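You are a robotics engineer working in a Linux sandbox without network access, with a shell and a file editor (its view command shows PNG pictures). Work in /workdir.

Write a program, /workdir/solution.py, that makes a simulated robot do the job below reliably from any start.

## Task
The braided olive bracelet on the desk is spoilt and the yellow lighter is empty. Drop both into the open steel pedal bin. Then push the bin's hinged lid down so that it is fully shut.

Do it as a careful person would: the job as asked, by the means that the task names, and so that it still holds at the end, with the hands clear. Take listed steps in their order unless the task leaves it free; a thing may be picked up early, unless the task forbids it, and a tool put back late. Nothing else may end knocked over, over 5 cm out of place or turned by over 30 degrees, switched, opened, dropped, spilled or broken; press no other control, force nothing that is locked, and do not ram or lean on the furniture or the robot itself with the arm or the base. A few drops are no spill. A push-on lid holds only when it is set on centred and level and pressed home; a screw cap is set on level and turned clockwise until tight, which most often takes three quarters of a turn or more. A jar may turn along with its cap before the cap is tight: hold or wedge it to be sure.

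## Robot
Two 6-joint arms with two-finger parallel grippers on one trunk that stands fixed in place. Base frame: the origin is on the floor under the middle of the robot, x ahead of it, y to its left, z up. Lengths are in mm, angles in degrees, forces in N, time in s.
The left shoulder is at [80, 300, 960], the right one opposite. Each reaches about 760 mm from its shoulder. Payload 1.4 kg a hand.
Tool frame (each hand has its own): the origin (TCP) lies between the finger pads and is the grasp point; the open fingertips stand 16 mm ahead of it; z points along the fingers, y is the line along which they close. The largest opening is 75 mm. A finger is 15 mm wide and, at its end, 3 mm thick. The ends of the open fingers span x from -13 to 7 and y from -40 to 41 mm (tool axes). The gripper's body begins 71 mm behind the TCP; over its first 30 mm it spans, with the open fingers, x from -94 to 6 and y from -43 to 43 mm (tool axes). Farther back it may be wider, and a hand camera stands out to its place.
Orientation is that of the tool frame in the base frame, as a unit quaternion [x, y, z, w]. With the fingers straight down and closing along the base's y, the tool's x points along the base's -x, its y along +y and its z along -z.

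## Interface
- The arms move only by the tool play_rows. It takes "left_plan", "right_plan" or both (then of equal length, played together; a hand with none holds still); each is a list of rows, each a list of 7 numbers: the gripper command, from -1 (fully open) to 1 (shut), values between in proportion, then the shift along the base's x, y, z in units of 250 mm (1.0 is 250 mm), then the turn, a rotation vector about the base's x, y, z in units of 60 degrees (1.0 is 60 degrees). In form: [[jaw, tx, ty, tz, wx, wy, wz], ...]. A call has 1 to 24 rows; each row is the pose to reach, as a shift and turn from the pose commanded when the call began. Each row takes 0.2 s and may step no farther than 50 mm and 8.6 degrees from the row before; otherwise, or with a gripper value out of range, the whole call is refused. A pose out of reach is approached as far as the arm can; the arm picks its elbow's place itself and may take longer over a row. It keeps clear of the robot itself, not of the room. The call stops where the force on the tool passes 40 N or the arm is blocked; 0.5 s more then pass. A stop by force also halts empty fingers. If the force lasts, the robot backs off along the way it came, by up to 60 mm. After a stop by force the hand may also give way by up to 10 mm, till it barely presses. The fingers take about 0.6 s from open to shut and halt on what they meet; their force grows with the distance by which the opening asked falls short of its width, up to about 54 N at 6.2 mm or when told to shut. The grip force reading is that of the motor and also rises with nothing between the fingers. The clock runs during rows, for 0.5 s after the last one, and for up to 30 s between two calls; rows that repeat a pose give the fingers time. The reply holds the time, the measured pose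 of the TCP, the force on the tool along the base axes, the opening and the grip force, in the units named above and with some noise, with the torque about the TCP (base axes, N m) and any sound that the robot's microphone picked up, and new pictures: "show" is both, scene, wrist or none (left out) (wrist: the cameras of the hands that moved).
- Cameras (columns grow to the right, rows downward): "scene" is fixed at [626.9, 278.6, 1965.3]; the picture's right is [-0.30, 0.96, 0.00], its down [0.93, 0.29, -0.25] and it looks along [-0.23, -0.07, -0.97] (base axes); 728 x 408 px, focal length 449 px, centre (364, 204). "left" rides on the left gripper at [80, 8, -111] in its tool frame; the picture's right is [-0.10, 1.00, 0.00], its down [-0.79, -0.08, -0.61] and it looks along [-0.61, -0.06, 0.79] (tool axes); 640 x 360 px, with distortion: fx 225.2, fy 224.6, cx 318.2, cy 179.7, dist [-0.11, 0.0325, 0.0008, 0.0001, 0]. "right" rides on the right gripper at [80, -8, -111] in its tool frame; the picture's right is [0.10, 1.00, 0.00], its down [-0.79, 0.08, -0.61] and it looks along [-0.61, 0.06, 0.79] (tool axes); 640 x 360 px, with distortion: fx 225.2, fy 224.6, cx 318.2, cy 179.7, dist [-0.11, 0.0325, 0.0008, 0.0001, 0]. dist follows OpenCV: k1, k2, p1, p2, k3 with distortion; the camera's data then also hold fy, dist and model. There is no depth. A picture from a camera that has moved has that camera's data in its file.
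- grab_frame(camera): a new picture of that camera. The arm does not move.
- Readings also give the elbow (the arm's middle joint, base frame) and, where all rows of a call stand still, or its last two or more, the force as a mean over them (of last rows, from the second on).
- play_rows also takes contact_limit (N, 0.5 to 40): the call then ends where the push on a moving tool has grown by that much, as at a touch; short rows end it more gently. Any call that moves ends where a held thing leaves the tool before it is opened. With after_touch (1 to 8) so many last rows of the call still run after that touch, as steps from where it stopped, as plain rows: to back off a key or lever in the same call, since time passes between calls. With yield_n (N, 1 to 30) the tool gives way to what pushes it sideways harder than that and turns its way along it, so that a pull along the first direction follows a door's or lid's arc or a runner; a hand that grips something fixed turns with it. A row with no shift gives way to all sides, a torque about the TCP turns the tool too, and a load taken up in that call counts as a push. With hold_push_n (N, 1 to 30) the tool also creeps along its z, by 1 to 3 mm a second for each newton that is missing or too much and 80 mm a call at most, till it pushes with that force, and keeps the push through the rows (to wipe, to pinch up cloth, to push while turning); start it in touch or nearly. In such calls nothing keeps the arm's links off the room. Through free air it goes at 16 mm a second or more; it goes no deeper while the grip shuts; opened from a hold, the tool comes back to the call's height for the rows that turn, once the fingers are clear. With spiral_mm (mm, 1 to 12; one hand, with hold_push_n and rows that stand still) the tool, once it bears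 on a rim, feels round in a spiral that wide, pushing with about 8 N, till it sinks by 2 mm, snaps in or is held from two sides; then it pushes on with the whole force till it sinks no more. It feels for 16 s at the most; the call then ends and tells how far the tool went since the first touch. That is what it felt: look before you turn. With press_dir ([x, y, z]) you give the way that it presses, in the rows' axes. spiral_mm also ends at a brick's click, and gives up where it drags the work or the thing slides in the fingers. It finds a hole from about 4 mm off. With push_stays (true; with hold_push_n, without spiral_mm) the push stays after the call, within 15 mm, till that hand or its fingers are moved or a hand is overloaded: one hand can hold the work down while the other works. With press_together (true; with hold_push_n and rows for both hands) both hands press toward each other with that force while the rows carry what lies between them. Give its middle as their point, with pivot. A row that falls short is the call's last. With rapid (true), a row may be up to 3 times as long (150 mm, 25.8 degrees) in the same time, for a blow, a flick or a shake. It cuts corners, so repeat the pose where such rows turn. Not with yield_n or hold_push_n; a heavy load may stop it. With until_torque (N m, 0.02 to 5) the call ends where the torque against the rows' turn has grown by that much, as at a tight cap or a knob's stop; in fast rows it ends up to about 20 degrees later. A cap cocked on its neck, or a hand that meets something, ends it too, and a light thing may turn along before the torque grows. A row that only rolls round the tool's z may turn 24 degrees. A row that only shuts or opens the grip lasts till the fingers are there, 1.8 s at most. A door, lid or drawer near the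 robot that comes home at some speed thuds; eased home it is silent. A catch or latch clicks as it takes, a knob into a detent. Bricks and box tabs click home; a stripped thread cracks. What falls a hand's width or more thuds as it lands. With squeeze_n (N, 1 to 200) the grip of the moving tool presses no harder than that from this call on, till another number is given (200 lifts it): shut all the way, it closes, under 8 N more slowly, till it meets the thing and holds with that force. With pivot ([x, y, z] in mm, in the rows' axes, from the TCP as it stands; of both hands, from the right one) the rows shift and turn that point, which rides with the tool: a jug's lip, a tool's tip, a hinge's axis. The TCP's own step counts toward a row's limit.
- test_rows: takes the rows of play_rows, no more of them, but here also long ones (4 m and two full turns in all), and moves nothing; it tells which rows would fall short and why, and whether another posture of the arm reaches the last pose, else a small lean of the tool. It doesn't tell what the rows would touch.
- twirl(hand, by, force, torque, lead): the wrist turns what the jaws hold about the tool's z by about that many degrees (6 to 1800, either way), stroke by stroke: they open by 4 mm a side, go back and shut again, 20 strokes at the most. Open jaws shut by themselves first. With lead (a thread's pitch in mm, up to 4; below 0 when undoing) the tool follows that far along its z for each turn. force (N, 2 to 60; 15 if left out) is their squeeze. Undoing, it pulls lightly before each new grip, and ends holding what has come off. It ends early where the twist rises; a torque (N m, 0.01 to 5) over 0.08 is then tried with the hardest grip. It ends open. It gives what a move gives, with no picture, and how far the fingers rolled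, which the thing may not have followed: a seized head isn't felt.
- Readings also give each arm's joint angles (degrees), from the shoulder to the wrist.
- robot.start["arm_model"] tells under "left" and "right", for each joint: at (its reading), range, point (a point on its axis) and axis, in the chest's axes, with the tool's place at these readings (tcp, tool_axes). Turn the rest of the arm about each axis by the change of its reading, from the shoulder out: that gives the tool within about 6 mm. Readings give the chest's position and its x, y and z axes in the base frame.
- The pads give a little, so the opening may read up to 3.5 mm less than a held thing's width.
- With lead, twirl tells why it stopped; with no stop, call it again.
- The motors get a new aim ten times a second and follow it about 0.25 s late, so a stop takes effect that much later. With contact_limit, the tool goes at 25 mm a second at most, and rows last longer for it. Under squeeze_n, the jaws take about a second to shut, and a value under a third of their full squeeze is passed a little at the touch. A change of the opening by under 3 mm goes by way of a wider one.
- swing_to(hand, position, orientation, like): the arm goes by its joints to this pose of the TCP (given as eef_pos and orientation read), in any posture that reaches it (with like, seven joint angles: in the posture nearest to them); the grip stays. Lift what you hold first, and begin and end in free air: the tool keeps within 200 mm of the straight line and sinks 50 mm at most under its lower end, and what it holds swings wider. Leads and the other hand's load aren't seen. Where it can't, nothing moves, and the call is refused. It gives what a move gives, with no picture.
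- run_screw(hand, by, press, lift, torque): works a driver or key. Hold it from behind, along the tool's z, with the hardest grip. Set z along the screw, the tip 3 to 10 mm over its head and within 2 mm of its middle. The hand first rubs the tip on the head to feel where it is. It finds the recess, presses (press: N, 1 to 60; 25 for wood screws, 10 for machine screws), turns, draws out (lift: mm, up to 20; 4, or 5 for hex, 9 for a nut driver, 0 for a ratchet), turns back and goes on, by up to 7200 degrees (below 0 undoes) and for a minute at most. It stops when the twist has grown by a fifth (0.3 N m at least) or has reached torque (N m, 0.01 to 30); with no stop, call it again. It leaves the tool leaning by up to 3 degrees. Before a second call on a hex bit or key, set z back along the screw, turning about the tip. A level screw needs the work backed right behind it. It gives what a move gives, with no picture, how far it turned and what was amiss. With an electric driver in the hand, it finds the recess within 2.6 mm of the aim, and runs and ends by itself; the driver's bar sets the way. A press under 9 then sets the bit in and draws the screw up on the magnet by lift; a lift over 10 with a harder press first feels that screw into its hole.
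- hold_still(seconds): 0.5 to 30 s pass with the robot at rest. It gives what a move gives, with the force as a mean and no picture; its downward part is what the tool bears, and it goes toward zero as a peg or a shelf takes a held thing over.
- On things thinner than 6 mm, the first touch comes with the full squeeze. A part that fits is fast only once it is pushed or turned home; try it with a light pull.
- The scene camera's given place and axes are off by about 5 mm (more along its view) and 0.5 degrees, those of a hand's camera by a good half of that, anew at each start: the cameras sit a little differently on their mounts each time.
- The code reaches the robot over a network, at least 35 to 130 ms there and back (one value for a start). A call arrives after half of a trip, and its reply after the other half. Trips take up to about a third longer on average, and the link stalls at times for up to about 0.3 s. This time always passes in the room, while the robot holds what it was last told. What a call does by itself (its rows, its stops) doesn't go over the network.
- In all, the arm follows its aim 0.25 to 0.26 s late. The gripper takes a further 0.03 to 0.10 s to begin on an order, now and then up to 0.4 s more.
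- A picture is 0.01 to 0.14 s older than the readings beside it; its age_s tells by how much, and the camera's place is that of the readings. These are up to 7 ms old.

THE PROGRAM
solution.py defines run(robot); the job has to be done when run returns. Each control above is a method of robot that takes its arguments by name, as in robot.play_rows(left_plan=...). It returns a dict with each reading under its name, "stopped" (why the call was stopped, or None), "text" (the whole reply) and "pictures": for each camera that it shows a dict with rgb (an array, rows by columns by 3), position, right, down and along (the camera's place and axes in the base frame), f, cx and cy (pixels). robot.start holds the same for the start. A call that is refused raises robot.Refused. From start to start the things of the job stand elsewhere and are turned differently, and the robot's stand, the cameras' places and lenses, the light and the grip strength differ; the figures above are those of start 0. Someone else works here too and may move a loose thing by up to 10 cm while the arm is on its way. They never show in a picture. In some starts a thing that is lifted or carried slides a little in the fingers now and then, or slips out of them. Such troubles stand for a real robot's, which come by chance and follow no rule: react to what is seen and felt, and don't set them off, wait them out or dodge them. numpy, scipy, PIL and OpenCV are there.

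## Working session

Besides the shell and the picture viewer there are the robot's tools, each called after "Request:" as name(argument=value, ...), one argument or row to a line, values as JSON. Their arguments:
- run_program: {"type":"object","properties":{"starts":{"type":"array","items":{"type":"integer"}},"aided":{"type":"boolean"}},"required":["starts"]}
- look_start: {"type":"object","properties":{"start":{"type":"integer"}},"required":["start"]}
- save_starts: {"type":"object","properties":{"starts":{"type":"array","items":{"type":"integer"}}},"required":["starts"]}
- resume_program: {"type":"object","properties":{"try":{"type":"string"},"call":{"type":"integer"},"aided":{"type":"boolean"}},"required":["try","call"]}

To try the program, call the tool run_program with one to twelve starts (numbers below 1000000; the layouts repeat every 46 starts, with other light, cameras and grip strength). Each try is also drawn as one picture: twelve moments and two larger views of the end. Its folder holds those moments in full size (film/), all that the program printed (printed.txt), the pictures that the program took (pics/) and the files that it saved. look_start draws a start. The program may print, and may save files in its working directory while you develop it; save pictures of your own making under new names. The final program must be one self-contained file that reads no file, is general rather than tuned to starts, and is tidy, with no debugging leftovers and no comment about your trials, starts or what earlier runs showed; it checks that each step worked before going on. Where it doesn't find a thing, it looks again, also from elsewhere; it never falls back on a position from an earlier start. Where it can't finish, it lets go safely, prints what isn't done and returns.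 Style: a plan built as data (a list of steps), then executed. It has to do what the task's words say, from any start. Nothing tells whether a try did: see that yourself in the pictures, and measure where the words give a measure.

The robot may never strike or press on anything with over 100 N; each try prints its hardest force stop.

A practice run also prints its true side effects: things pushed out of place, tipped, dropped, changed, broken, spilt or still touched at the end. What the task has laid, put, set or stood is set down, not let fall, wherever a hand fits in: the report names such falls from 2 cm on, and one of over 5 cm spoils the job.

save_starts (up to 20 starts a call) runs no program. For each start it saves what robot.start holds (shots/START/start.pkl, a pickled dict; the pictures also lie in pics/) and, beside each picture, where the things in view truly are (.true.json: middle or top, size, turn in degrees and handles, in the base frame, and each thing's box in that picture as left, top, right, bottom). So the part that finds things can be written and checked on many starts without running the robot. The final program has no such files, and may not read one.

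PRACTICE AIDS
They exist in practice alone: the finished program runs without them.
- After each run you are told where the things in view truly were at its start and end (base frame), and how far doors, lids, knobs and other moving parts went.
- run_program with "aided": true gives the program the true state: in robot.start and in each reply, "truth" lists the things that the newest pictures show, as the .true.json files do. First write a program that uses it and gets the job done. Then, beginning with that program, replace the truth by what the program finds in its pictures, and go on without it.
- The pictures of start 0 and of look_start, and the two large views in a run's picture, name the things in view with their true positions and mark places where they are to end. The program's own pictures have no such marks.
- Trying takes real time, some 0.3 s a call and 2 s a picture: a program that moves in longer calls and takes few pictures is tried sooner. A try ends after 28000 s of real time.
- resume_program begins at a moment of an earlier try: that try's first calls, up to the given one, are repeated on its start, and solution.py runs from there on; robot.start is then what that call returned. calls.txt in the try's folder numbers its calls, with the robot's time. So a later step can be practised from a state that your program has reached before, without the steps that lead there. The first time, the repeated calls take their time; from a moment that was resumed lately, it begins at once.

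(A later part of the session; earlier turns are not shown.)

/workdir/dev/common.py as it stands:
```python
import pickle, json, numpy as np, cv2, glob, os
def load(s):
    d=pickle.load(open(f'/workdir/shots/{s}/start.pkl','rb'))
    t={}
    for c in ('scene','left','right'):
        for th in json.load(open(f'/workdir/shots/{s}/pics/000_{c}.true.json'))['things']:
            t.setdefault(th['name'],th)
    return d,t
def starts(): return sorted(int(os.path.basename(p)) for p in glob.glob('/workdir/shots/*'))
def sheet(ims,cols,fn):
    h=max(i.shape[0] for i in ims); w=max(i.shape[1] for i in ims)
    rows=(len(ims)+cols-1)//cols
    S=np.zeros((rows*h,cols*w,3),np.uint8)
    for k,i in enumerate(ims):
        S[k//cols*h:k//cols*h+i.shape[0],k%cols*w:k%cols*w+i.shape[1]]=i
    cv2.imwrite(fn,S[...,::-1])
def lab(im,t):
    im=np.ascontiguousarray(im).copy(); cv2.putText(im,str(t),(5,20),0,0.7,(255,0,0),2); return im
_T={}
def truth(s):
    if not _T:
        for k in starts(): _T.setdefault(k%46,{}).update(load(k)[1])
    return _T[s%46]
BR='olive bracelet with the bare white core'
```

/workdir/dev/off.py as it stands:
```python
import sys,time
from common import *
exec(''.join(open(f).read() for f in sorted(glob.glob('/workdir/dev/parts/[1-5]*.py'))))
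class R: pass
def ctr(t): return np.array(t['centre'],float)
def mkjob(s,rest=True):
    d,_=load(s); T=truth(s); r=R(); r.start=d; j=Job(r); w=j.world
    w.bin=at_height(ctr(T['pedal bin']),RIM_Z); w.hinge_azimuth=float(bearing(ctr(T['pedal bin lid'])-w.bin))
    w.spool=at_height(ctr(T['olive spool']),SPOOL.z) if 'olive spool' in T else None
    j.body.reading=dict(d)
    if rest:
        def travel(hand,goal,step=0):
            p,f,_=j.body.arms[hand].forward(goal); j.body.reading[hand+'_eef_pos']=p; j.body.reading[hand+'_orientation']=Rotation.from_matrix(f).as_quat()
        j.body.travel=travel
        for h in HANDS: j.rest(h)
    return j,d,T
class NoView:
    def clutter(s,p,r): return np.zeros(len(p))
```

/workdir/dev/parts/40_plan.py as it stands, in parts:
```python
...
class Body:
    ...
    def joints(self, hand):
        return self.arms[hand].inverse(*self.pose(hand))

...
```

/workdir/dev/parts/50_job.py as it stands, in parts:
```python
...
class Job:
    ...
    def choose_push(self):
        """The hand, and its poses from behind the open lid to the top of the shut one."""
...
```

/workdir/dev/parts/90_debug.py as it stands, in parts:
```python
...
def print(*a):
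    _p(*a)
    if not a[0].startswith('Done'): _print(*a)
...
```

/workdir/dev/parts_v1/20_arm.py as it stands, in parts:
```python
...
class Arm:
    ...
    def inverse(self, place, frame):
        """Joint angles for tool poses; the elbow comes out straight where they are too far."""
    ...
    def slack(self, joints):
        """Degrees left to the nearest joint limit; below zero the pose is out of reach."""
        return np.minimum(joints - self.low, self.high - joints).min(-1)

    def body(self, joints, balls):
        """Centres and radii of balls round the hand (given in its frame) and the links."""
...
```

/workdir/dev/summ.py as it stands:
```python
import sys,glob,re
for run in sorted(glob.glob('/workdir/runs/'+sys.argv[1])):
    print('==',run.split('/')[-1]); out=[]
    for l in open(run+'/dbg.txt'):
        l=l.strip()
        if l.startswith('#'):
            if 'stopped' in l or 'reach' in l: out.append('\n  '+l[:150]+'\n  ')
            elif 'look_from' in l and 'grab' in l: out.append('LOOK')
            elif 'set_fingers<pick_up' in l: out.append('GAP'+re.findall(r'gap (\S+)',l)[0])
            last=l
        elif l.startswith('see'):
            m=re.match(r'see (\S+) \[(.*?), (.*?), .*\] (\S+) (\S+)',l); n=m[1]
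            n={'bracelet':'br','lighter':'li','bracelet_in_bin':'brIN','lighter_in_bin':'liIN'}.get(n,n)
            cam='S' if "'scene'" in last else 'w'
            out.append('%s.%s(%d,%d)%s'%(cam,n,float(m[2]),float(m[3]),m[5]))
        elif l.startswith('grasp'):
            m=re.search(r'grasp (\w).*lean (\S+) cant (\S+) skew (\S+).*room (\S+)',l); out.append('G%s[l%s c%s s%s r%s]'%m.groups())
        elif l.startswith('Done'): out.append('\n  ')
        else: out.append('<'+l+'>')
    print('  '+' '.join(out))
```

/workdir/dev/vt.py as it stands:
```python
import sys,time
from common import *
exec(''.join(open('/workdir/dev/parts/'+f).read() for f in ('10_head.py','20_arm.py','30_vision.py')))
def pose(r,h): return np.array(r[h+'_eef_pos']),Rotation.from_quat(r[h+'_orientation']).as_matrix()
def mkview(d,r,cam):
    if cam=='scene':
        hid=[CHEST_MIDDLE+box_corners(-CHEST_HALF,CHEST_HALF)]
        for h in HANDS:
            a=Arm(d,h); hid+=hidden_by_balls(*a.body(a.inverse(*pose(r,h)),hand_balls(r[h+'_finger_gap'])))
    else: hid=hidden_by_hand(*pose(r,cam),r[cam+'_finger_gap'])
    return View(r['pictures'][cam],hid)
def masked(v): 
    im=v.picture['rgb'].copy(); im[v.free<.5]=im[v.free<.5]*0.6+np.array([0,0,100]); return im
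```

```bash
cd /workdir/dev; ls /workdir/runs | tail -20; python3 summ.py '011*' | cut -c1-900; python3 - <<'E'
from vt import *
ims=[]
for s in (0,1,3,8,13,21,23,28,35,45,5,26):
    d,_=load(s); v=mkview(d,d,'scene'); ims.append(lab(masked(v),s))
sheet(ims,3,'/workdir/view/sc.png')
E
```

```text
004_start2
005_start2
008_start48
009_start2
010_start0
010_start1
010_start26
010_start5
011_start1
011_start13
011_start23
011_start28
011_start3
011_start8
== 011_start1
  S.bin(543,-193)1.29 S.bin(543,-193)1.29 S.spool(658,324)0.49 
   S.br(625,466)0.94 Gl[l24 c0 s0 r59] w.br(605,454)1.13 Gl[l18 c0 s0 r62] w.br(608,457)1.14 <touch True [-0.0, -0.0, -1.0] Fz 5.3> w.br(610,461)1.17 GAP7.1 S.bin(543,-193)1.30 <letgo held [550.0, -182.0, 929.0] off 12 lean 49 yz -0.39> w.brIN(543,-193)0.00 LOOK w.brIN(543,-193)0.00 <Looking again: the olive bracelet is not seen in the bin.> S.br(648,1)0.01 LOOK S.br(644,2)0.01 S.br(270,215)0.02 LOOK S.br(649,1)0.01 S.br(370,491)0.09 LOOK S.br(644,2)0.01 S.br(904,-437)0.00 LOOK S.br(-112,-620)0.30 S.br(296,117)0.00 LOOK S.br(649,1)0.01 S.br(100,660)0.00 LOOK S.br(-134,-607)0.11 S.br(462,-110)0.85 Gr[l-6 c0 s-30 r10] w.br(617,0)0.15 <Trying again: the olive bracelet is not where it was seen.> S.br(394,-33)0.04 LOOK S.br(421,394)0.01 S.br(574,-33)0.60 Gr[l0 c-14 s30 r41] w.br(683,-87)0.20 <Trying again: the olive bracelet is not where it was seen.> S.br(619,1)0.17 LOOK S.br(649,-1)0.05 S.b
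   S.li(668,70)0.80 Gl[l41 c-6 s-45 r47] w.li(647,68)1.33 Gl[l38 c-6 s-35 r50] w.li(642,13)1.43 <Trying again: the yellow lighter has moved.> S.li(877,808)0.17 LOOK S.li(656,11)0.86 Gl[l40 c-12 s-45 r43] w.li(635,10)1.29 Gl[l38 c-8 s-40 r31] w.li(635,12)1.24 w.li(642,12)1.32 <touch True [1.0, -1.0, -1.0] Fz 7.0> w.li(635,13)1.05 GAP23.7 S.bin(543,-193)1.30 <letgo held [544.0, -180.0, 906.0] off 13 lean 59 yz -0.43> w.liIN(543,-193)0.00 LOOK w.liIN(543,-193)0.00 <Looking again: the yellow lighter is not seen in the bin.> S.li(517,-104)0.38 <Trying again: no hand can take hold of the yellow lighter where it was seen.> S.li(878,808)0.17 LOOK S.li(613,311)0.19 S.li(364,-76)0.06 LOOK S.li(877,808)0.15 S.li(294,160)0.09 LOOK S.li(877,808)0.16 S.li(418,-59)0.10 LOOK S.li(617,313)0.15 S.li(361,834)0.05 LOOK S.li(877,808)0.16 S.li(353,-23)0.04 LOOK S.li(621,308)0.14 S.li(356,1009)0.05 LOOK S.li(6
   S.bin(543,-193)1.29 <touch True [1.0, 1.0, 8.0] Fz 5.7> S.bin(450,-143)0.21 
   
   <cpu 77>
== 011_start13
  S.bin(533,-155)1.14 S.bin(533,-155)1.14 S.spool(649,362)0.54 
   S.br(545,393)0.70 Gl[l-5 c-4 s0 r62] w.br(539,394)1.01 Gl[l-5 c-4 s0 r68] w.br(540,393)1.00 <touch True [-1.0, -1.0, -0.0] Fz 5.8> w.br(538,397)1.09 GAP6.1 S.bin(533,-155)1.13 <letgo held [540.0, -145.0, 930.0] off 12 lean 29 yz -0.50> w.brIN(499,-120)1.13 
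   S.li(642,108)0.68 Gl[l38 c3 s40 r52] w.li(630,115)1.20 Gl[l35 c3 s35 r54] w.li(632,110)1.03 <touch True [0.0, -1.0, 2.0] Fz 6.1> w.li(632,111)1.00 GAP23.4 S.bin(533,-155)1.15 <letgo held [539.0, -147.0, 899.0] off 10 lean 49 yz 0.00> w.liIN(533,-155)0.00 LOOK w.liIN(533,-155)0.00 <Looking again: the yellow lighter is not seen in the bin.> S.li(-279,-387)0.34 <Trying again: no hand can take hold of the yellow lighter where it was seen.> S.li(-298,-353)0.22 LOOK S.li(-299,-356)0.25 <Trying again: no hand can take hold of the yellow lighter where it was seen.> S.li(552,-63)0.16 LOOK S.li(519,21)0.14 S.li(491,36)0.15 LOOK S.li(520,21)0.13 S.li(240,-600)0.00 LOOK S.li(556,20)0.12 S.li(718,326)0.10 LOOK S.li(527,21)0.11 S.li(337,3)0.04 LOOK S.li(514,20)0.12 S.li(356,801)0.06 LOOK S.li(530,20)0.12 S.li(358,-112)0.08 LOOK S.li(528,21)0.13 S.li(433,-30)0.07 
   S.bin(533,-155)1.13 <touch True [1.0, 1.0, 6.0] Fz 8.1> S.bin(478,-282)0.17 
   
   <cpu 45>
== 011_start23
  S.bin(491,192)1.06 S.bin(492,191)1.05 S.spool(211,641)0.69 
   S.br(112,508)0.80 Gl[l30 c0 s-15 r59] w.br(81,512)1.12 Gl[l11 c0 s-15 r59] w.br(85,513)1.11 <touch True [-0.0, 1.0, 5.0] Fz 12.2> w.br(82,512)1.20 GAP4.8 S.bin(492,191)1.03 <letgo held [488.0, 205.0, 904.0] off 14 lean 10 yz 0.01> w.brIN(545,303)0.68 
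   S.li(240,409)1.10 Gl[l-20 c3 s20 r49] w.li(225,413)1.70 Gl[l-23 c6 s20 r46] w.li(224,413)1.54 <touch True [1.0, 0.0, 2.0] Fz 9.9> w.li(223,412)1.54 GAP23.5 S.bin(492,191)1.05 <letgo held [486.0, 206.0, 935.0] off 16 lean 9 yz -0.16> w.liIN(507,189)0.88 
   S.bin(492,191)1.03 
  #48 t=70 r n=4 move<touch_down<_touch [472, 200, 935] gap 0.0 F[-6, -6, -4] stopped in row 4 (right hand): the force on the tool passed its limit at 4
   
  #49 t=71 r n=6 move<touch_down<_touch [458, 187, 904] gap 0.0 F[6, 7, 1] stopped in row 3 (right hand): the force on the tool passed its limit at 40 N
   <touch False [1.0, 2.0, 24.0] Fz 9.7> S.bin(609,78)0.30 
  #63 t=96 r n=4 move<touch_down<_touch [467, 199, 924] gap 0.0 F[-6, -7, -5] stopped in row 4 (right hand): the force on the tool passed its limit at 4
   
  #64 t=98 r n=5 move<touch_down<_touch [472, 206, 934] gap 0.0 F[8, 10, -1] stopped in row 3 (right hand): the force on the tool passed its limit at 40
   
  #65 t=99 r n=6 move<touch_down<_touch [452, 186, 905] gap 0.0 F[-5, -7, -1] stopped in row 4 (right hand): the force on the tool passed its limit at 4
   <touch False [5.0, 3.0, 27.0] Fz 6.6> S.bin(609,78)0.30 
  #78 t=122 r n=6 move<touch_down<_touch [462, 194, 912] gap 0.0 F[-15, -16, -9] stopped in row 2 (right hand): the force on the tool passed its limit a
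   <touch False [2.0, 3.0, 25.0] Fz 3.0> S.bin(609,77)0.30 <Stopped: the lid does not lie fully shut.> <Not done: push the bin's lid shut; take the hands clear.> <cpu 13>
== 011_start28
  S.bin(728,-125)1.13 S.bin(728,-125)1.13 S.spool(196,146)0.03 
   S.br(349,205)0.68 S.spool(591,-61)0.02 LOOK S.spool(195,147)0.03 S.spool(448,327)0.64 Gl[l0 c0 s0 r74] w.br(351,200)1.15 Gl[l0 c0 s0 r74] w.br(348,200)1.19 <touch True [0.0, 0.0, -1.0] Fz 6.2> w.br(348,198)1.20 GAP7.7 S.bin(728,-125)1.13 <letgo held [710.0, -107.0, 964.0] off 24 lean 79 yz 0.48> w.brIN(728,-125)0.00 <Looking again: the olive bracelet is not seen in the bin.> S.br(818,-444)0.06 LOOK S.br(178,200)0.03 S.br(379,-106)0.07 LOOK S.br(219,162)0.01 S.br(712,2)0.08 LOOK S.br(819,-444)0.05 S.br(450,361)0.39 LOOK S.br(819,-444)0.05 S.br(540,151)0.06 LOOK S.br(819,-445)0.05 S.br(100,100)0.00 
   S.li(544,174)1.21 Gl[l12 c0 s-5 r70] w.li(551,170)1.78 Gl[l12 c0 s-5 r67] w.li(549,170)1.54 <touch True [0.0, 1.0, 1.0] Fz 7.0> w.li(549,170)1.30 GAP23.5 S.bin(728,-125)1.14 <letgo held [701.0, -98.0, 962.0] off 38 lean 80 yz -0.00> w.liIN(728,-125)0.00 <Looking again: the yellow lighter is not seen in the bin.> S.li(596,-4)0.10 LOOK S.li(603,2)0.09 S.li(540,-76)0.13 LOOK S.li(596,-5)0.10 S.li(486,293)0.19 LOOK S.li(603,2)0.10 S.li(204,170)0.06 LOOK S.li(594,-6)0.10 S.li(477,289)0.12 LOOK S.li(595,-5)0.10 S.li(242,124)0.03 LOOK S.li(595,-5)0.09 S.li(451,303)0.17 
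   S.bin(728,-125)1.11 <touch True [2.0, 7.0, 7.0] Fz 6.6> S.bin(855,-222)0.22 
   
   <cpu 36>
== 011_start3
  S.bin(534,-204)1.22 S.bin(534,-204)1.22 S.spool(646,310)0.65 
   S.br(469,291)0.36 LOOK S.br(464,296)1.02 Gl[l6 c0 s0 r58] w.br(473,309)1.20 Gl[l11 c0 s0 r55] w.br(470,307)1.21 <touch True [1.0, -0.0, 3.0] Fz 5.2> w.br(467,305)1.17 GAP6.2 S.bin(534,-204)1.22 <letgo held [531.0, -185.0, 934.0] off 19 lean 50 yz 0.39> w.brIN(534,-204)0.00 LOOK w.brIN(534,-204)0.00 <Looking again: the olive bracelet is not seen in the bin.> S.br(443,-108)0.30 LOOK S.br(615,615)0.05 S.br(478,-100)0.80 Gr[l-5 c-4 s-30 r18] w.br(384,-30)0.22 <Trying again: the olive bracelet is not where it was seen.> S.br(615,615)0.05 LOOK S.br(615,615)0.05 S.br(568,-32)0.65 Gr[l0 c-10 s15 r41] w.br(670,-85)0.02 <Trying again: the olive bracelet is not where it was seen.> S.br(615,615)0.05 LOOK S.br(615,615)0.04 S.br(462,-106)0.82 Gr[l-12 c0 s-30 r17] w.br(577,-97)0.10 <Trying again: the olive bracelet is not where it was seen.> S.br(581,113)0.05 LOOK S.br(615,615)0.05 S.br(471,-95)0.60
== 011_start8
  S.bin(583,-149)1.24 S.bin(583,-149)1.24 S.spool(699,366)0.68 
   S.br(644,503)0.80 Gl[l29 c0 s0 r55] w.br(635,512)1.11 Gl[l30 c0 s0 r61] w.br(633,509)1.12 <touch True [1.0, 1.0, 4.0] Fz 6.6> w.br(629,512)1.18 GAP7.3 S.bin(583,-149)1.24 <letgo held [590.0, -137.0, 935.0] off 13 lean 50 yz -0.38> w.brIN(583,-149)0.00 LOOK w.brIN(583,-149)0.00 <Looking again: the olive bracelet is not seen in the bin.> S.br(677,-52)0.11 LOOK S.br(672,-53)0.14 S.br(608,-53)0.14 LOOK S.br(24,-585)0.36 S.br(763,-304)0.00 LOOK S.br(673,-53)0.11 S.br(240,-460)0.00 LOOK S.br(669,-54)0.14 S.br(294,73)0.02 LOOK S.br(672,-53)0.13 S.br(533,275)0.01 LOOK S.br(665,-54)0.11 S.br(331,180)0.08 LOOK S.br(669,-54)0.11 S.br(289,216)0.04 LOOK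 S.br(672,-53)0.12 S.br(893,927)0.01 
   S.li(459,217)1.04 Gl[l2 c0 s0 r74] w.li(454,225)1.08 Gl[l2 c0 s0 r74] w.li(463,191)1.58 w.li(480,137)1.15 <Trying again: the yellow lighter has moved.> S.li(488,128)1.01 Gl[l9 c0 s-5 r75] w.li(482,133)1.68 Gl[l9 c0 s-5 r75] w.li(482,133)1.55 <touch True [-1.0, -0.0, 1.0] Fz 7.5> w.li(481,131)1.45 GAP23.7 S.bin(583,-149)1.25 <letgo held [591.0, -140.0, 935.0] off 11 lean 60 yz -0.01> w.liIN(583,-149)0.00 <Looking again: the yellow lighter is not seen in the bin.> S.li(583,24)0.15 LOOK S.li(724,332)0.14 S.li(401,-37)0.09 LOOK S.li(726,333)0.16 S.li(-158,-552)0.29 Gr[l-8 c0 s10 r58] w.li(-154,-678)0.04 <Trying again: the yellow lighter is not where it was seen.> S.li(583,24)0.16 LOOK S.li(578,25)0.15 S.li(330,-27)0.07 LOOK S.li(726,335)0.14 S.li(-158,-551)0.28 Gr[l-8 c0 s10 r57] w.li(-226,-620)0.05 <Trying again: the yellow lighter is not where it was seen.> S.li(619,26)0.14 LOOK S.li(68
```

View /workdir/view/sc.png

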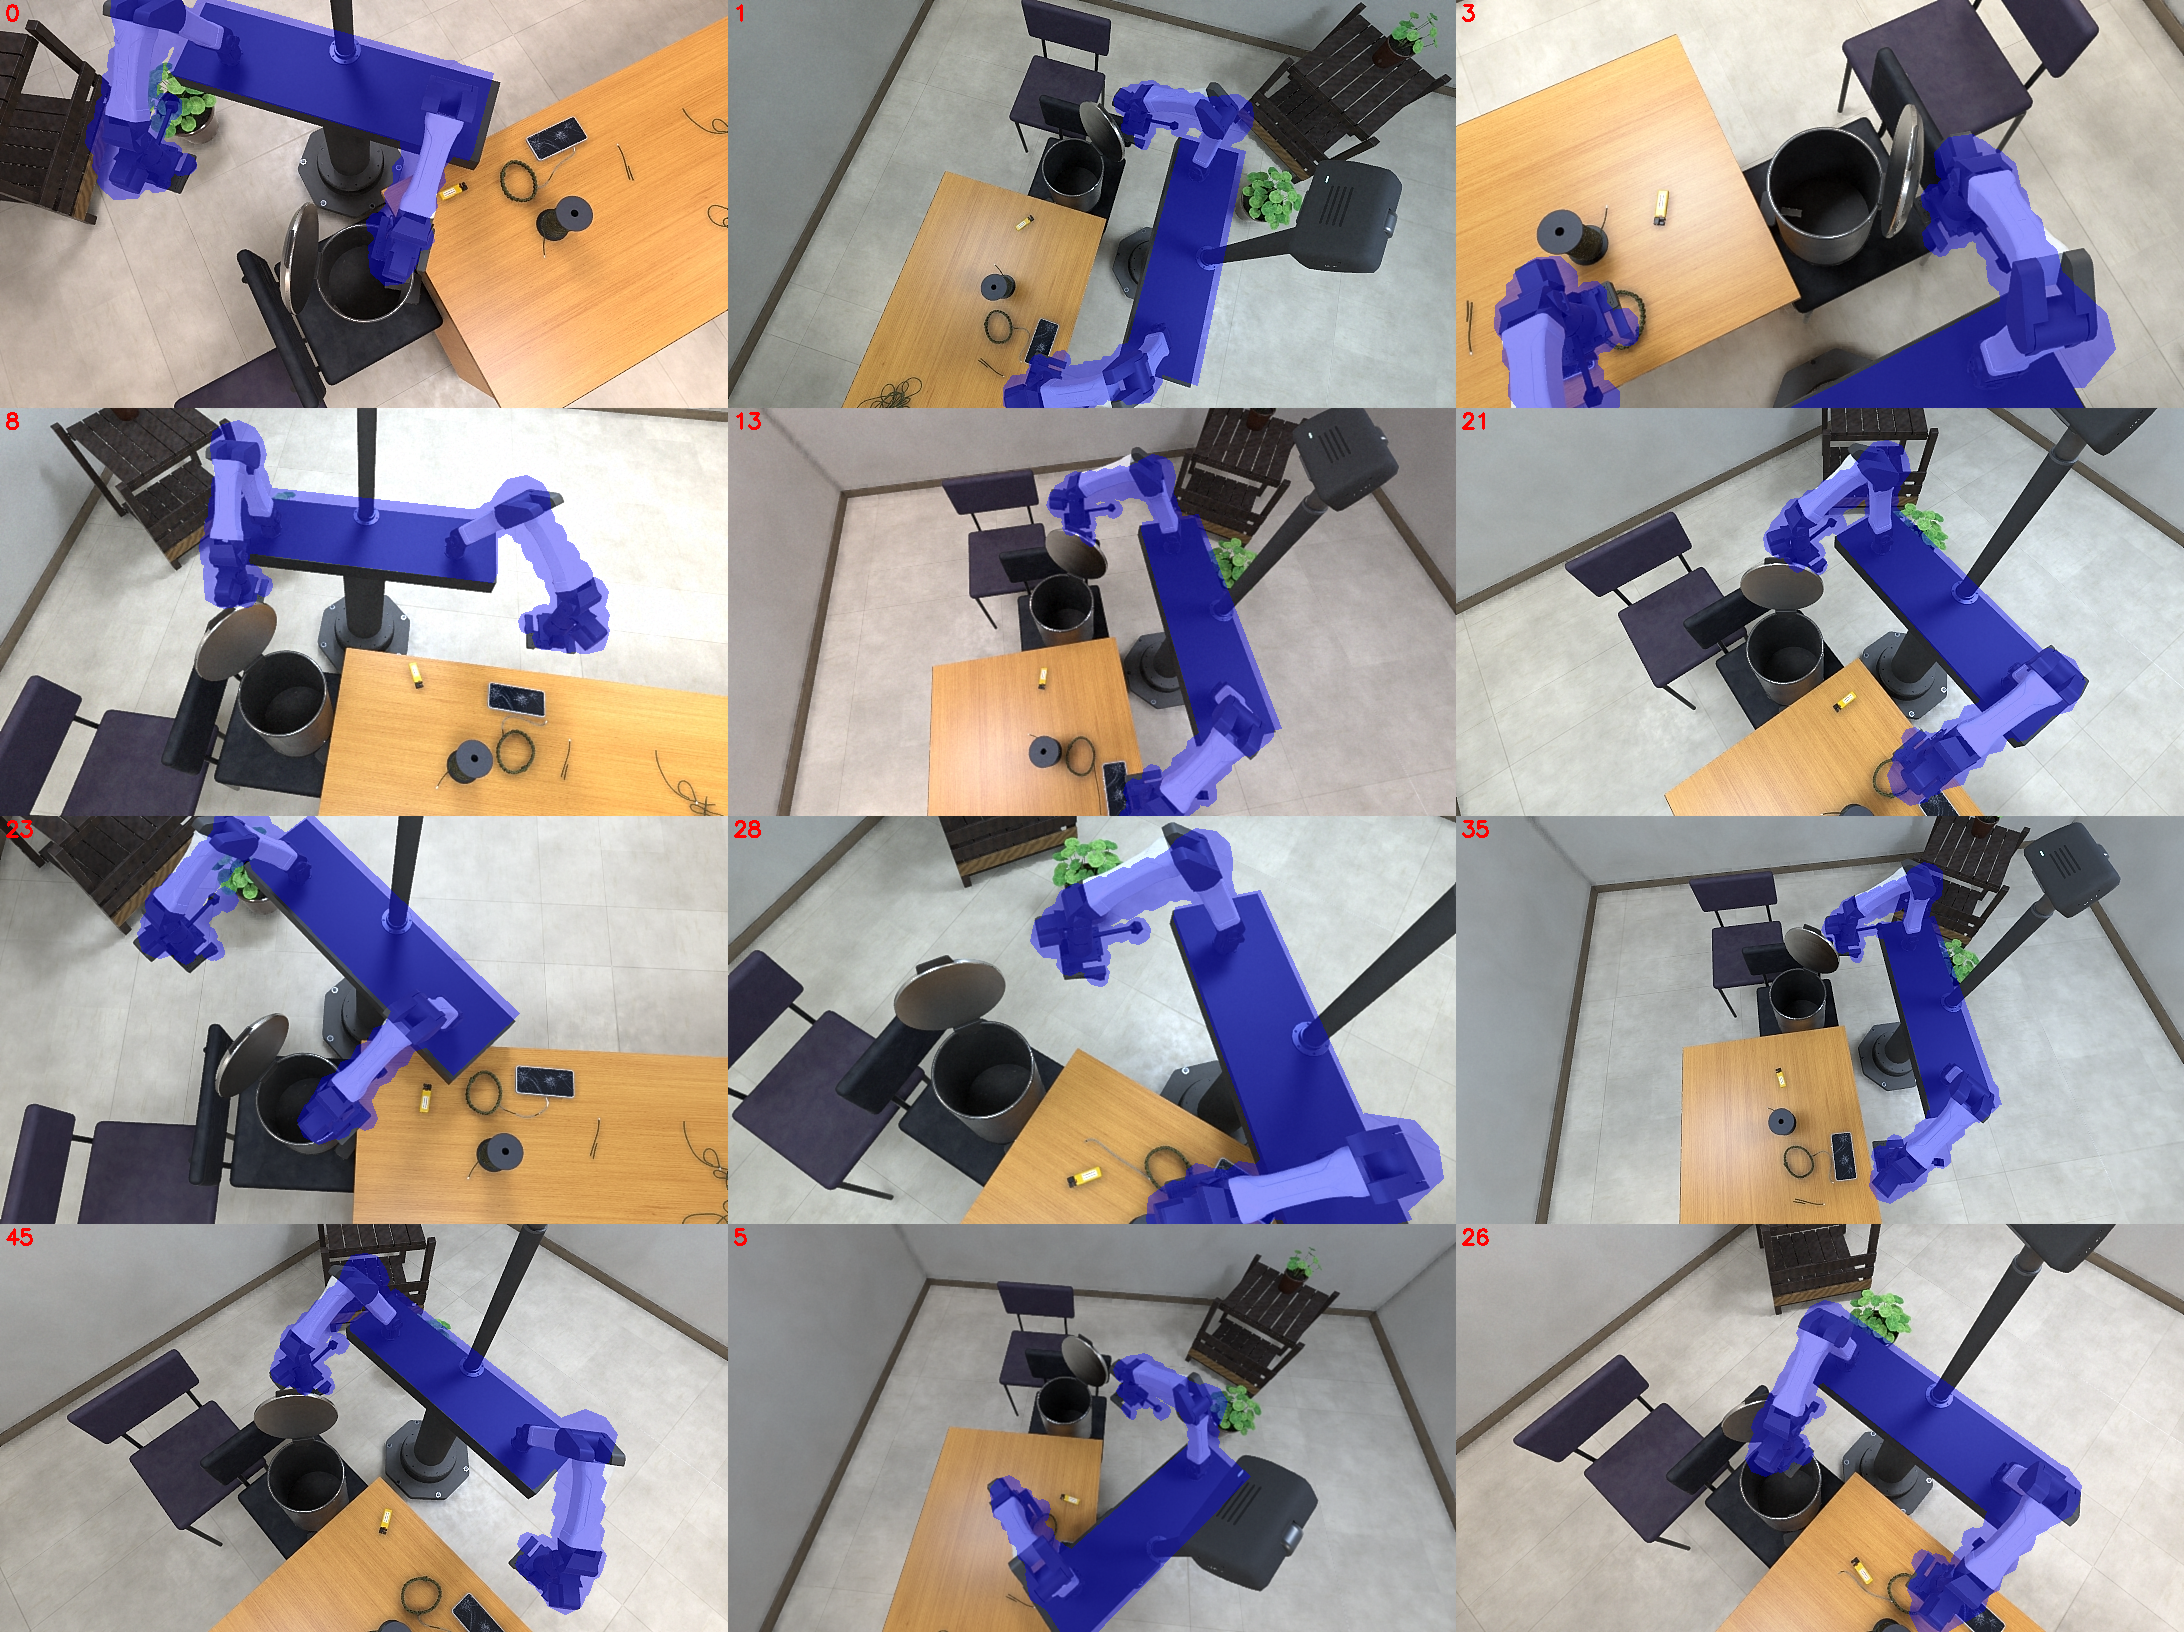

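```bash
cd /workdir/dev; cp -r parts parts_v2; cat > o2.py <<'E'
from off import *
import sys
k=float(sys.argv[1]); e0=float(sys.argv[2])
def strain(arm, joints):
    return (np.maximum(15 - arm.slack(joints), 0) / 12) ** 2 + (np.maximum(e0 - joints[..., 2], 0) / k) ** 2
import off; off.strain=strain
for s in range(46):
    j,d,T=mkjob(s)
    h,p,f=j.choose_push(); q=j.body.arms[h].inverse(p,f)
    print(s,j.world.bin[:2].round(),round(j.world.hinge_azimuth),h[0],'elbow',q[:,2].round().astype(int)[[0,1,3,5,8]],'lean',np.degrees(np.arccos(-f[[1,-1],2,2])).round(),'slack',j.body.arms[h].slack(q).min().round())
E
python3 o2.py 12 45 > /tmp/a.txt & python3 o2.py 1e9 45 > /tmp/b.txt; wait; paste /tmp/a.txt <(cut -d']' -f2- /tmp/b.txt)
```

```text
0 [516. 233.] -80 r elbow [81 77 65 54 46] lean [65. 60.] slack 29.0	 -80 r elbow [96 93 75 53 16] lean [80. 50.] slack 0.0
1 [ 530. -200.] -125 r elbow [87 93 82 64 40] lean [65. 20.] slack 5.0	 -125 r elbow [81 86 75 55 23] lean [65. 20.] slack 5.0
2 [ 480. -150.] -125 r elbow [111 114  96  74  48] lean [65. 20.] slack 9.0	 -125 r elbow [111 114  96  74  48] lean [65. 20.] slack 9.0
3 [ 530. -200.] -125 r elbow [87 93 82 64 40] lean [65. 20.] slack 5.0	 -125 r elbow [81 87 75 55 24] lean [65. 20.] slack 5.0
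4 [ 530. -150.] -125 r elbow [130 131 107  78  35] lean [80. 20.] slack 1.0	 -125 r elbow [130 131 107  78  35] lean [80. 20.] slack 1.0
5 [ 658. -120.] -80 r elbow [46 56 54 53 50] lean [65. 40.] slack 24.0	 -80 r elbow [46 56 54 53 50] lean [65. 40.] slack 24.0
6 [ 580. -150.] -125 r elbow [125 123 100  73  34] lean [80. 30.] slack 8.0	 -125 r elbow [125 123 100  73  34] lean [80. 30.] slack 8.0
7 [ 480. -150.] -125 r elbow [111 114  96  74  48] lean [65. 20.] slack 9.0	 -125 r elbow [111 114  96  74  48] lean [65. 20.] slack 9.0
8 [ 580. -150.] -125 r elbow [125 123 100  73  34] lean [80. 30.] slack 8.0	 -125 r elbow [125 123 100  73  34] lean [80. 30.] slack 8.0
9 [ 530. -200.] -125 r elbow [87 93 82 64 40] lean [65. 20.] slack 5.0	 -125 r elbow [81 87 75 55 24] lean [65. 20.] slack 5.0
10 [ 530. -200.] -125 r elbow [87 93 82 64 40] lean [65. 20.] slack 5.0	 -125 r elbow [81 87 75 55 24] lean [65. 20.] slack 5.0
11 [ 530. -200.] -125 r elbow [87 92 82 64 40] lean [65. 20.] slack 5.0	 -125 r elbow [81 86 75 55 24] lean [65. 20.] slack 5.0
12 [ 530. -150.] -125 r elbow [130 131 107  78  35] lean [80. 20.] slack 1.0	 -125 r elbow [130 131 107  78  35] lean [80. 20.] slack 1.0
13 [ 530. -150.] -125 r elbow [130 131 107  78  35] lean [80. 20.] slack 1.0	 -125 r elbow [130 131 107  78  35] lean [80. 20.] slack 1.0
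14 [ 530. -200.] -125 r elbow [87 93 82 64 40] lean [65. 20.] slack 5.0	 -125 r elbow [81 87 75 55 24] lean [65. 20.] slack 5.0
15 [ 530. -200.] -125 r elbow [87 93 82 64 40] lean [65. 20.] slack 5.0	 -125 r elbow [81 86 75 55 23] lean [65. 20.] slack 5.0
16 [ 580. -150.] -125 r elbow [125 123 100  73  34] lean [80. 30.] slack 8.0	 -125 r elbow [125 123 100  73  34] lean [80. 30.] slack 8.0
17 [ 530. -150.] -125 r elbow [130 131 107  78  35] lean [80. 20.] slack 1.0	 -125 r elbow [130 131 107  78  35] lean [80. 20.] slack 1.0
18 [ 530. -200.] -125 r elbow [87 93 82 64 40] lean [65. 20.] slack 5.0	 -125 r elbow [81 86 75 55 23] lean [65. 20.] slack 5.0
19 [ 580. -150.] -125 r elbow [125 123 100  73  34] lean [80. 30.] slack 8.0	 -125 r elbow [125 123 100  73  34] lean [80. 30.] slack 8.0
20 [ 530. -200.] -125 r elbow [87 93 82 64 40] lean [65. 20.] slack 5.0	 -125 r elbow [81 86 75 55 23] lean [65. 20.] slack 5.0
21 [ 530. -200.] -125 r elbow [87 93 82 64 40] lean [65. 20.] slack 5.0	 -125 r elbow [81 86 75 55 24] lean [65. 20.] slack 5.0
22 [ 580. -150.] -125 r elbow [125 123 100  73  33] lean [80. 30.] slack 8.0	 -125 r elbow [125 123 100  73  33] lean [80. 30.] slack 8.0
23 [481. 198.] -80 r elbow [108 106  90  73  52] lean [80. 50.] slack 19.0	 -80 r elbow [108 106  87  63  25] lean [80. 40.] slack 9.0
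24 [ 480. -150.] -125 r elbow [111 114  96  75  48] lean [65. 20.] slack 9.0	 -125 r elbow [111 114  96  75  48] lean [65. 20.] slack 9.0Traceback (most recent call last):
  File "/workdir/dev/o2.py", line 9, in <module>
    h,p,f=j.choose_push(); q=j.body.arms[h].inverse(p,f)
          ~~~~~~~~~~~~~^^
  File "<string>", line 1131, in choose_push
off.Trouble: no hand can get behind the lid
Traceback (most recent call last):
  File "/workdir/dev/o2.py", line 9, in <module>
    h,p,f=j.choose_push(); q=j.body.arms[h].inverse(p,f)
          ~~~~~~~~~~~~~^^
  File "<string>", line 1131, in choose_push
off.Trouble: no hand can get behind the lid
```

```bash
cd /workdir/dev; cat > o2.py <<'E'
from off import *
import sys
k=float(sys.argv[1]); e0=float(sys.argv[2])
def strain(arm, joints):
    return (np.maximum(15 - arm.slack(joints), 0) / 12) ** 2 + (np.maximum(e0 - joints[..., 2], 0) / k) ** 2
import off; off.strain=strain
for s in range(25,46):
    j,d,T=mkjob(s)
    try: h,p,f=j.choose_push(); q=j.body.arms[h].inverse(p,f)
    except Trouble: print(s,j.world.bin[:2].round(),round(j.world.hinge_azimuth),'NONE',ctr(T['pedal bin lid']), j.body.arms['left'].base, j.body.arms['right'].base); continue
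    print(s,j.world.bin[:2].round(),round(j.world.hinge_azimuth),h[0],'elbow',q[:,2].round().astype(int)[[0,1,3,5,8]],'lean',np.degrees(np.arccos(-f[[1,-1],2,2])).round(),'slack',j.body.arms[h].slack(q).min().round())
E
python3 o2.py 12 45
```

```text
25 [587. 233.] -80 NONE [613.  88. 954.] [ 60.  300.  960.1] [  60.  -300.   960.1]
26 [ 480. -200.] -125 r elbow [91 97 89 72 46] lean [65. 10.] slack 1.0
27 [ 530. -200.] -125 r elbow [87 93 82 64 40] lean [65. 20.] slack 5.0
28 [ 729. -120.] -80 r elbow [43 53 56 58 56] lean [80. 60.] slack 21.0
29 [ 658. -191.] -80 r elbow [41 54 51 48 39] lean [65. 30.] slack 23.0
30 [ 480. -150.] -125 r elbow [111 114  96  74  48] lean [65. 20.] slack 9.0
31 [ 480. -150.] -125 r elbow [111 114  96  74  48] lean [65. 20.] slack 9.0
32 [ 530. -200.] -125 r elbow [87 93 82 64 40] lean [65. 20.] slack 5.0
33 [ 530. -200.] -125 r elbow [87 93 82 64 40] lean [65. 20.] slack 5.0
34 [ 530. -150.] -125 r elbow [130 131 107  78  35] lean [80. 20.] slack 1.0
35 [ 580. -150.] -125 r elbow [125 123 100  73  33] lean [80. 30.] slack 8.0
36 [ 480. -150.] -125 r elbow [111 114  96  74  48] lean [65. 20.] slack 9.0
37 [516. 233.] -80 r elbow [81 77 65 54 46] lean [65. 60.] slack 29.0
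38 [ 658. -191.] -80 r elbow [41 54 51 48 39] lean [65. 30.] slack 23.0
39 [ 530. -200.] -125 r elbow [87 93 82 64 40] lean [65. 20.] slack 5.0
40 [ 480. -200.] -125 r elbow [91 97 89 72 46] lean [65. 10.] slack 1.0
41 [ 480. -150.] -125 r elbow [111 114  96  74  48] lean [65. 20.] slack 9.0
42 [ 530. -200.] -125 r elbow [87 93 82 64 40] lean [65. 20.] slack 5.0
43 [552. 198.] -80 r elbow [77 74 64 54 48] lean [65. 60.] slack 28.0
44 [ 658. -120.] -80 r elbow [46 56 54 53 50] lean [65. 40.] slack 24.0
45 [ 630. -100.] -125 r elbow [130 125 104  79  50] lean [80. 40.] slack 18.0
```

```bash
cd /workdir/dev; grep -n "push_lid\|touch" ../runs/011_start13/dbg.txt | tail -12; python3 - <<'E'
import pickle,glob
for run in sorted(glob.glob('/workdir/runs/01[01]*')):
    log=pickle.load(open(run+'/log.pkl','rb'))
    for i,(n,k,r) in enumerate(log):
        t=r.get('text','')
        for l in t.split('\n'):
            if any(w in l.lower() for w in ('thud','click','heard','sound')): print(run[-12:],i,l[:150])
print(log[5][2].keys())
E
```

```text
52:  #32 t=47 l n=3 move<touch_down<_touch [629, 109, 768] gap 74.9 F[0, 1, 4]  []
53:  #33 t=48 l n=2 move<touch_down<_touch [629, 109, 767] gap 74.9 F[3, 0, 6]  []
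54:     touch True [0.0, -1.0, 2.0] Fz 6.1
136:  #87 t=142 r n=2 set_fingers<push_lid<shut_lid [284, -358, 963] gap 0.0 F[-1, 1, 0]  []
137:  #88 t=145 r n=16 travel<push_lid<shut_lid [396, -352, 996] gap 0.0 F[-3, 6, -2]  []
138:  #89 t=150 r n=20 push_lid<shut_lid [527, -169, 972] gap 0.0 F[-9, -2, -3]  ['heard:thud']
139:  #90 t=152 r n=7 push_lid<shut_lid [552, -129, 903] gap 0.0 F[-9, -3, -2]  []
140:  #91 t=153 r n=3 move<touch_down<_touch [556, -122, 892] gap 0.0 F[-10, -3, -2]  []
141:  #92 t=154 r n=3 move<touch_down<_touch [556, -121, 886] gap 0.0 F[7, 1, 4]  []
142:  #93 t=155 r n=3 move<touch_down<_touch [556, -122, 886] gap 0.0 F[4, 0, 8]  []
143:     touch True [1.0, 1.0, 6.0] Fz 8.1
144:  #94 t=156 r n=3 move<push_lid<shut_lid [538, -144, 906] gap 0.0 F[6, 2, 1]  []
s/010_start0 36 heard: thud
s/010_start0 42 heard: thud
s/010_start1 80 heard: thud
s/010_start1 86 heard: thud
/010_start26 29 heard: thud
/010_start26 45 heard: thud
/010_start26 52 heard: thud
s/010_start5 31 heard: thud
s/010_start5 53 heard: thud
s/010_start5 59 heard: thud
s/011_start1 133 heard: thud
s/011_start1 173 heard: thud
/011_start13 41 heard: thud
/011_start13 89 heard: thud
/011_start23 39 heard: thud
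/011_start23 45 heard: thud
/011_start28 25 heard: thud
/011_start28 64 heard: thud
/011_start28 93 heard: thud
s/011_start3 24 heard: thud
s/011_start8 22 heard: thud
s/011_start8 83 heard: thud
dict_keys(['stopped', 'text', 'time_s', 'left_eef_pos', 'left_orientation', 'left_contact_force', 'left_moment', 'left_finger_gap', 'left_grip_force', 'left_joint angles', 'left_elbow', 'right_eef_pos', 'right_orientation', 'right_contact_force', 'right_moment', 'right_finger_gap', 'right_grip_force', 'right_joint angles', 'right_elbow', "right joints allow a turn about the tool's z of", 'chest position', 'chest axes', 'truth', 'pictures'])
```

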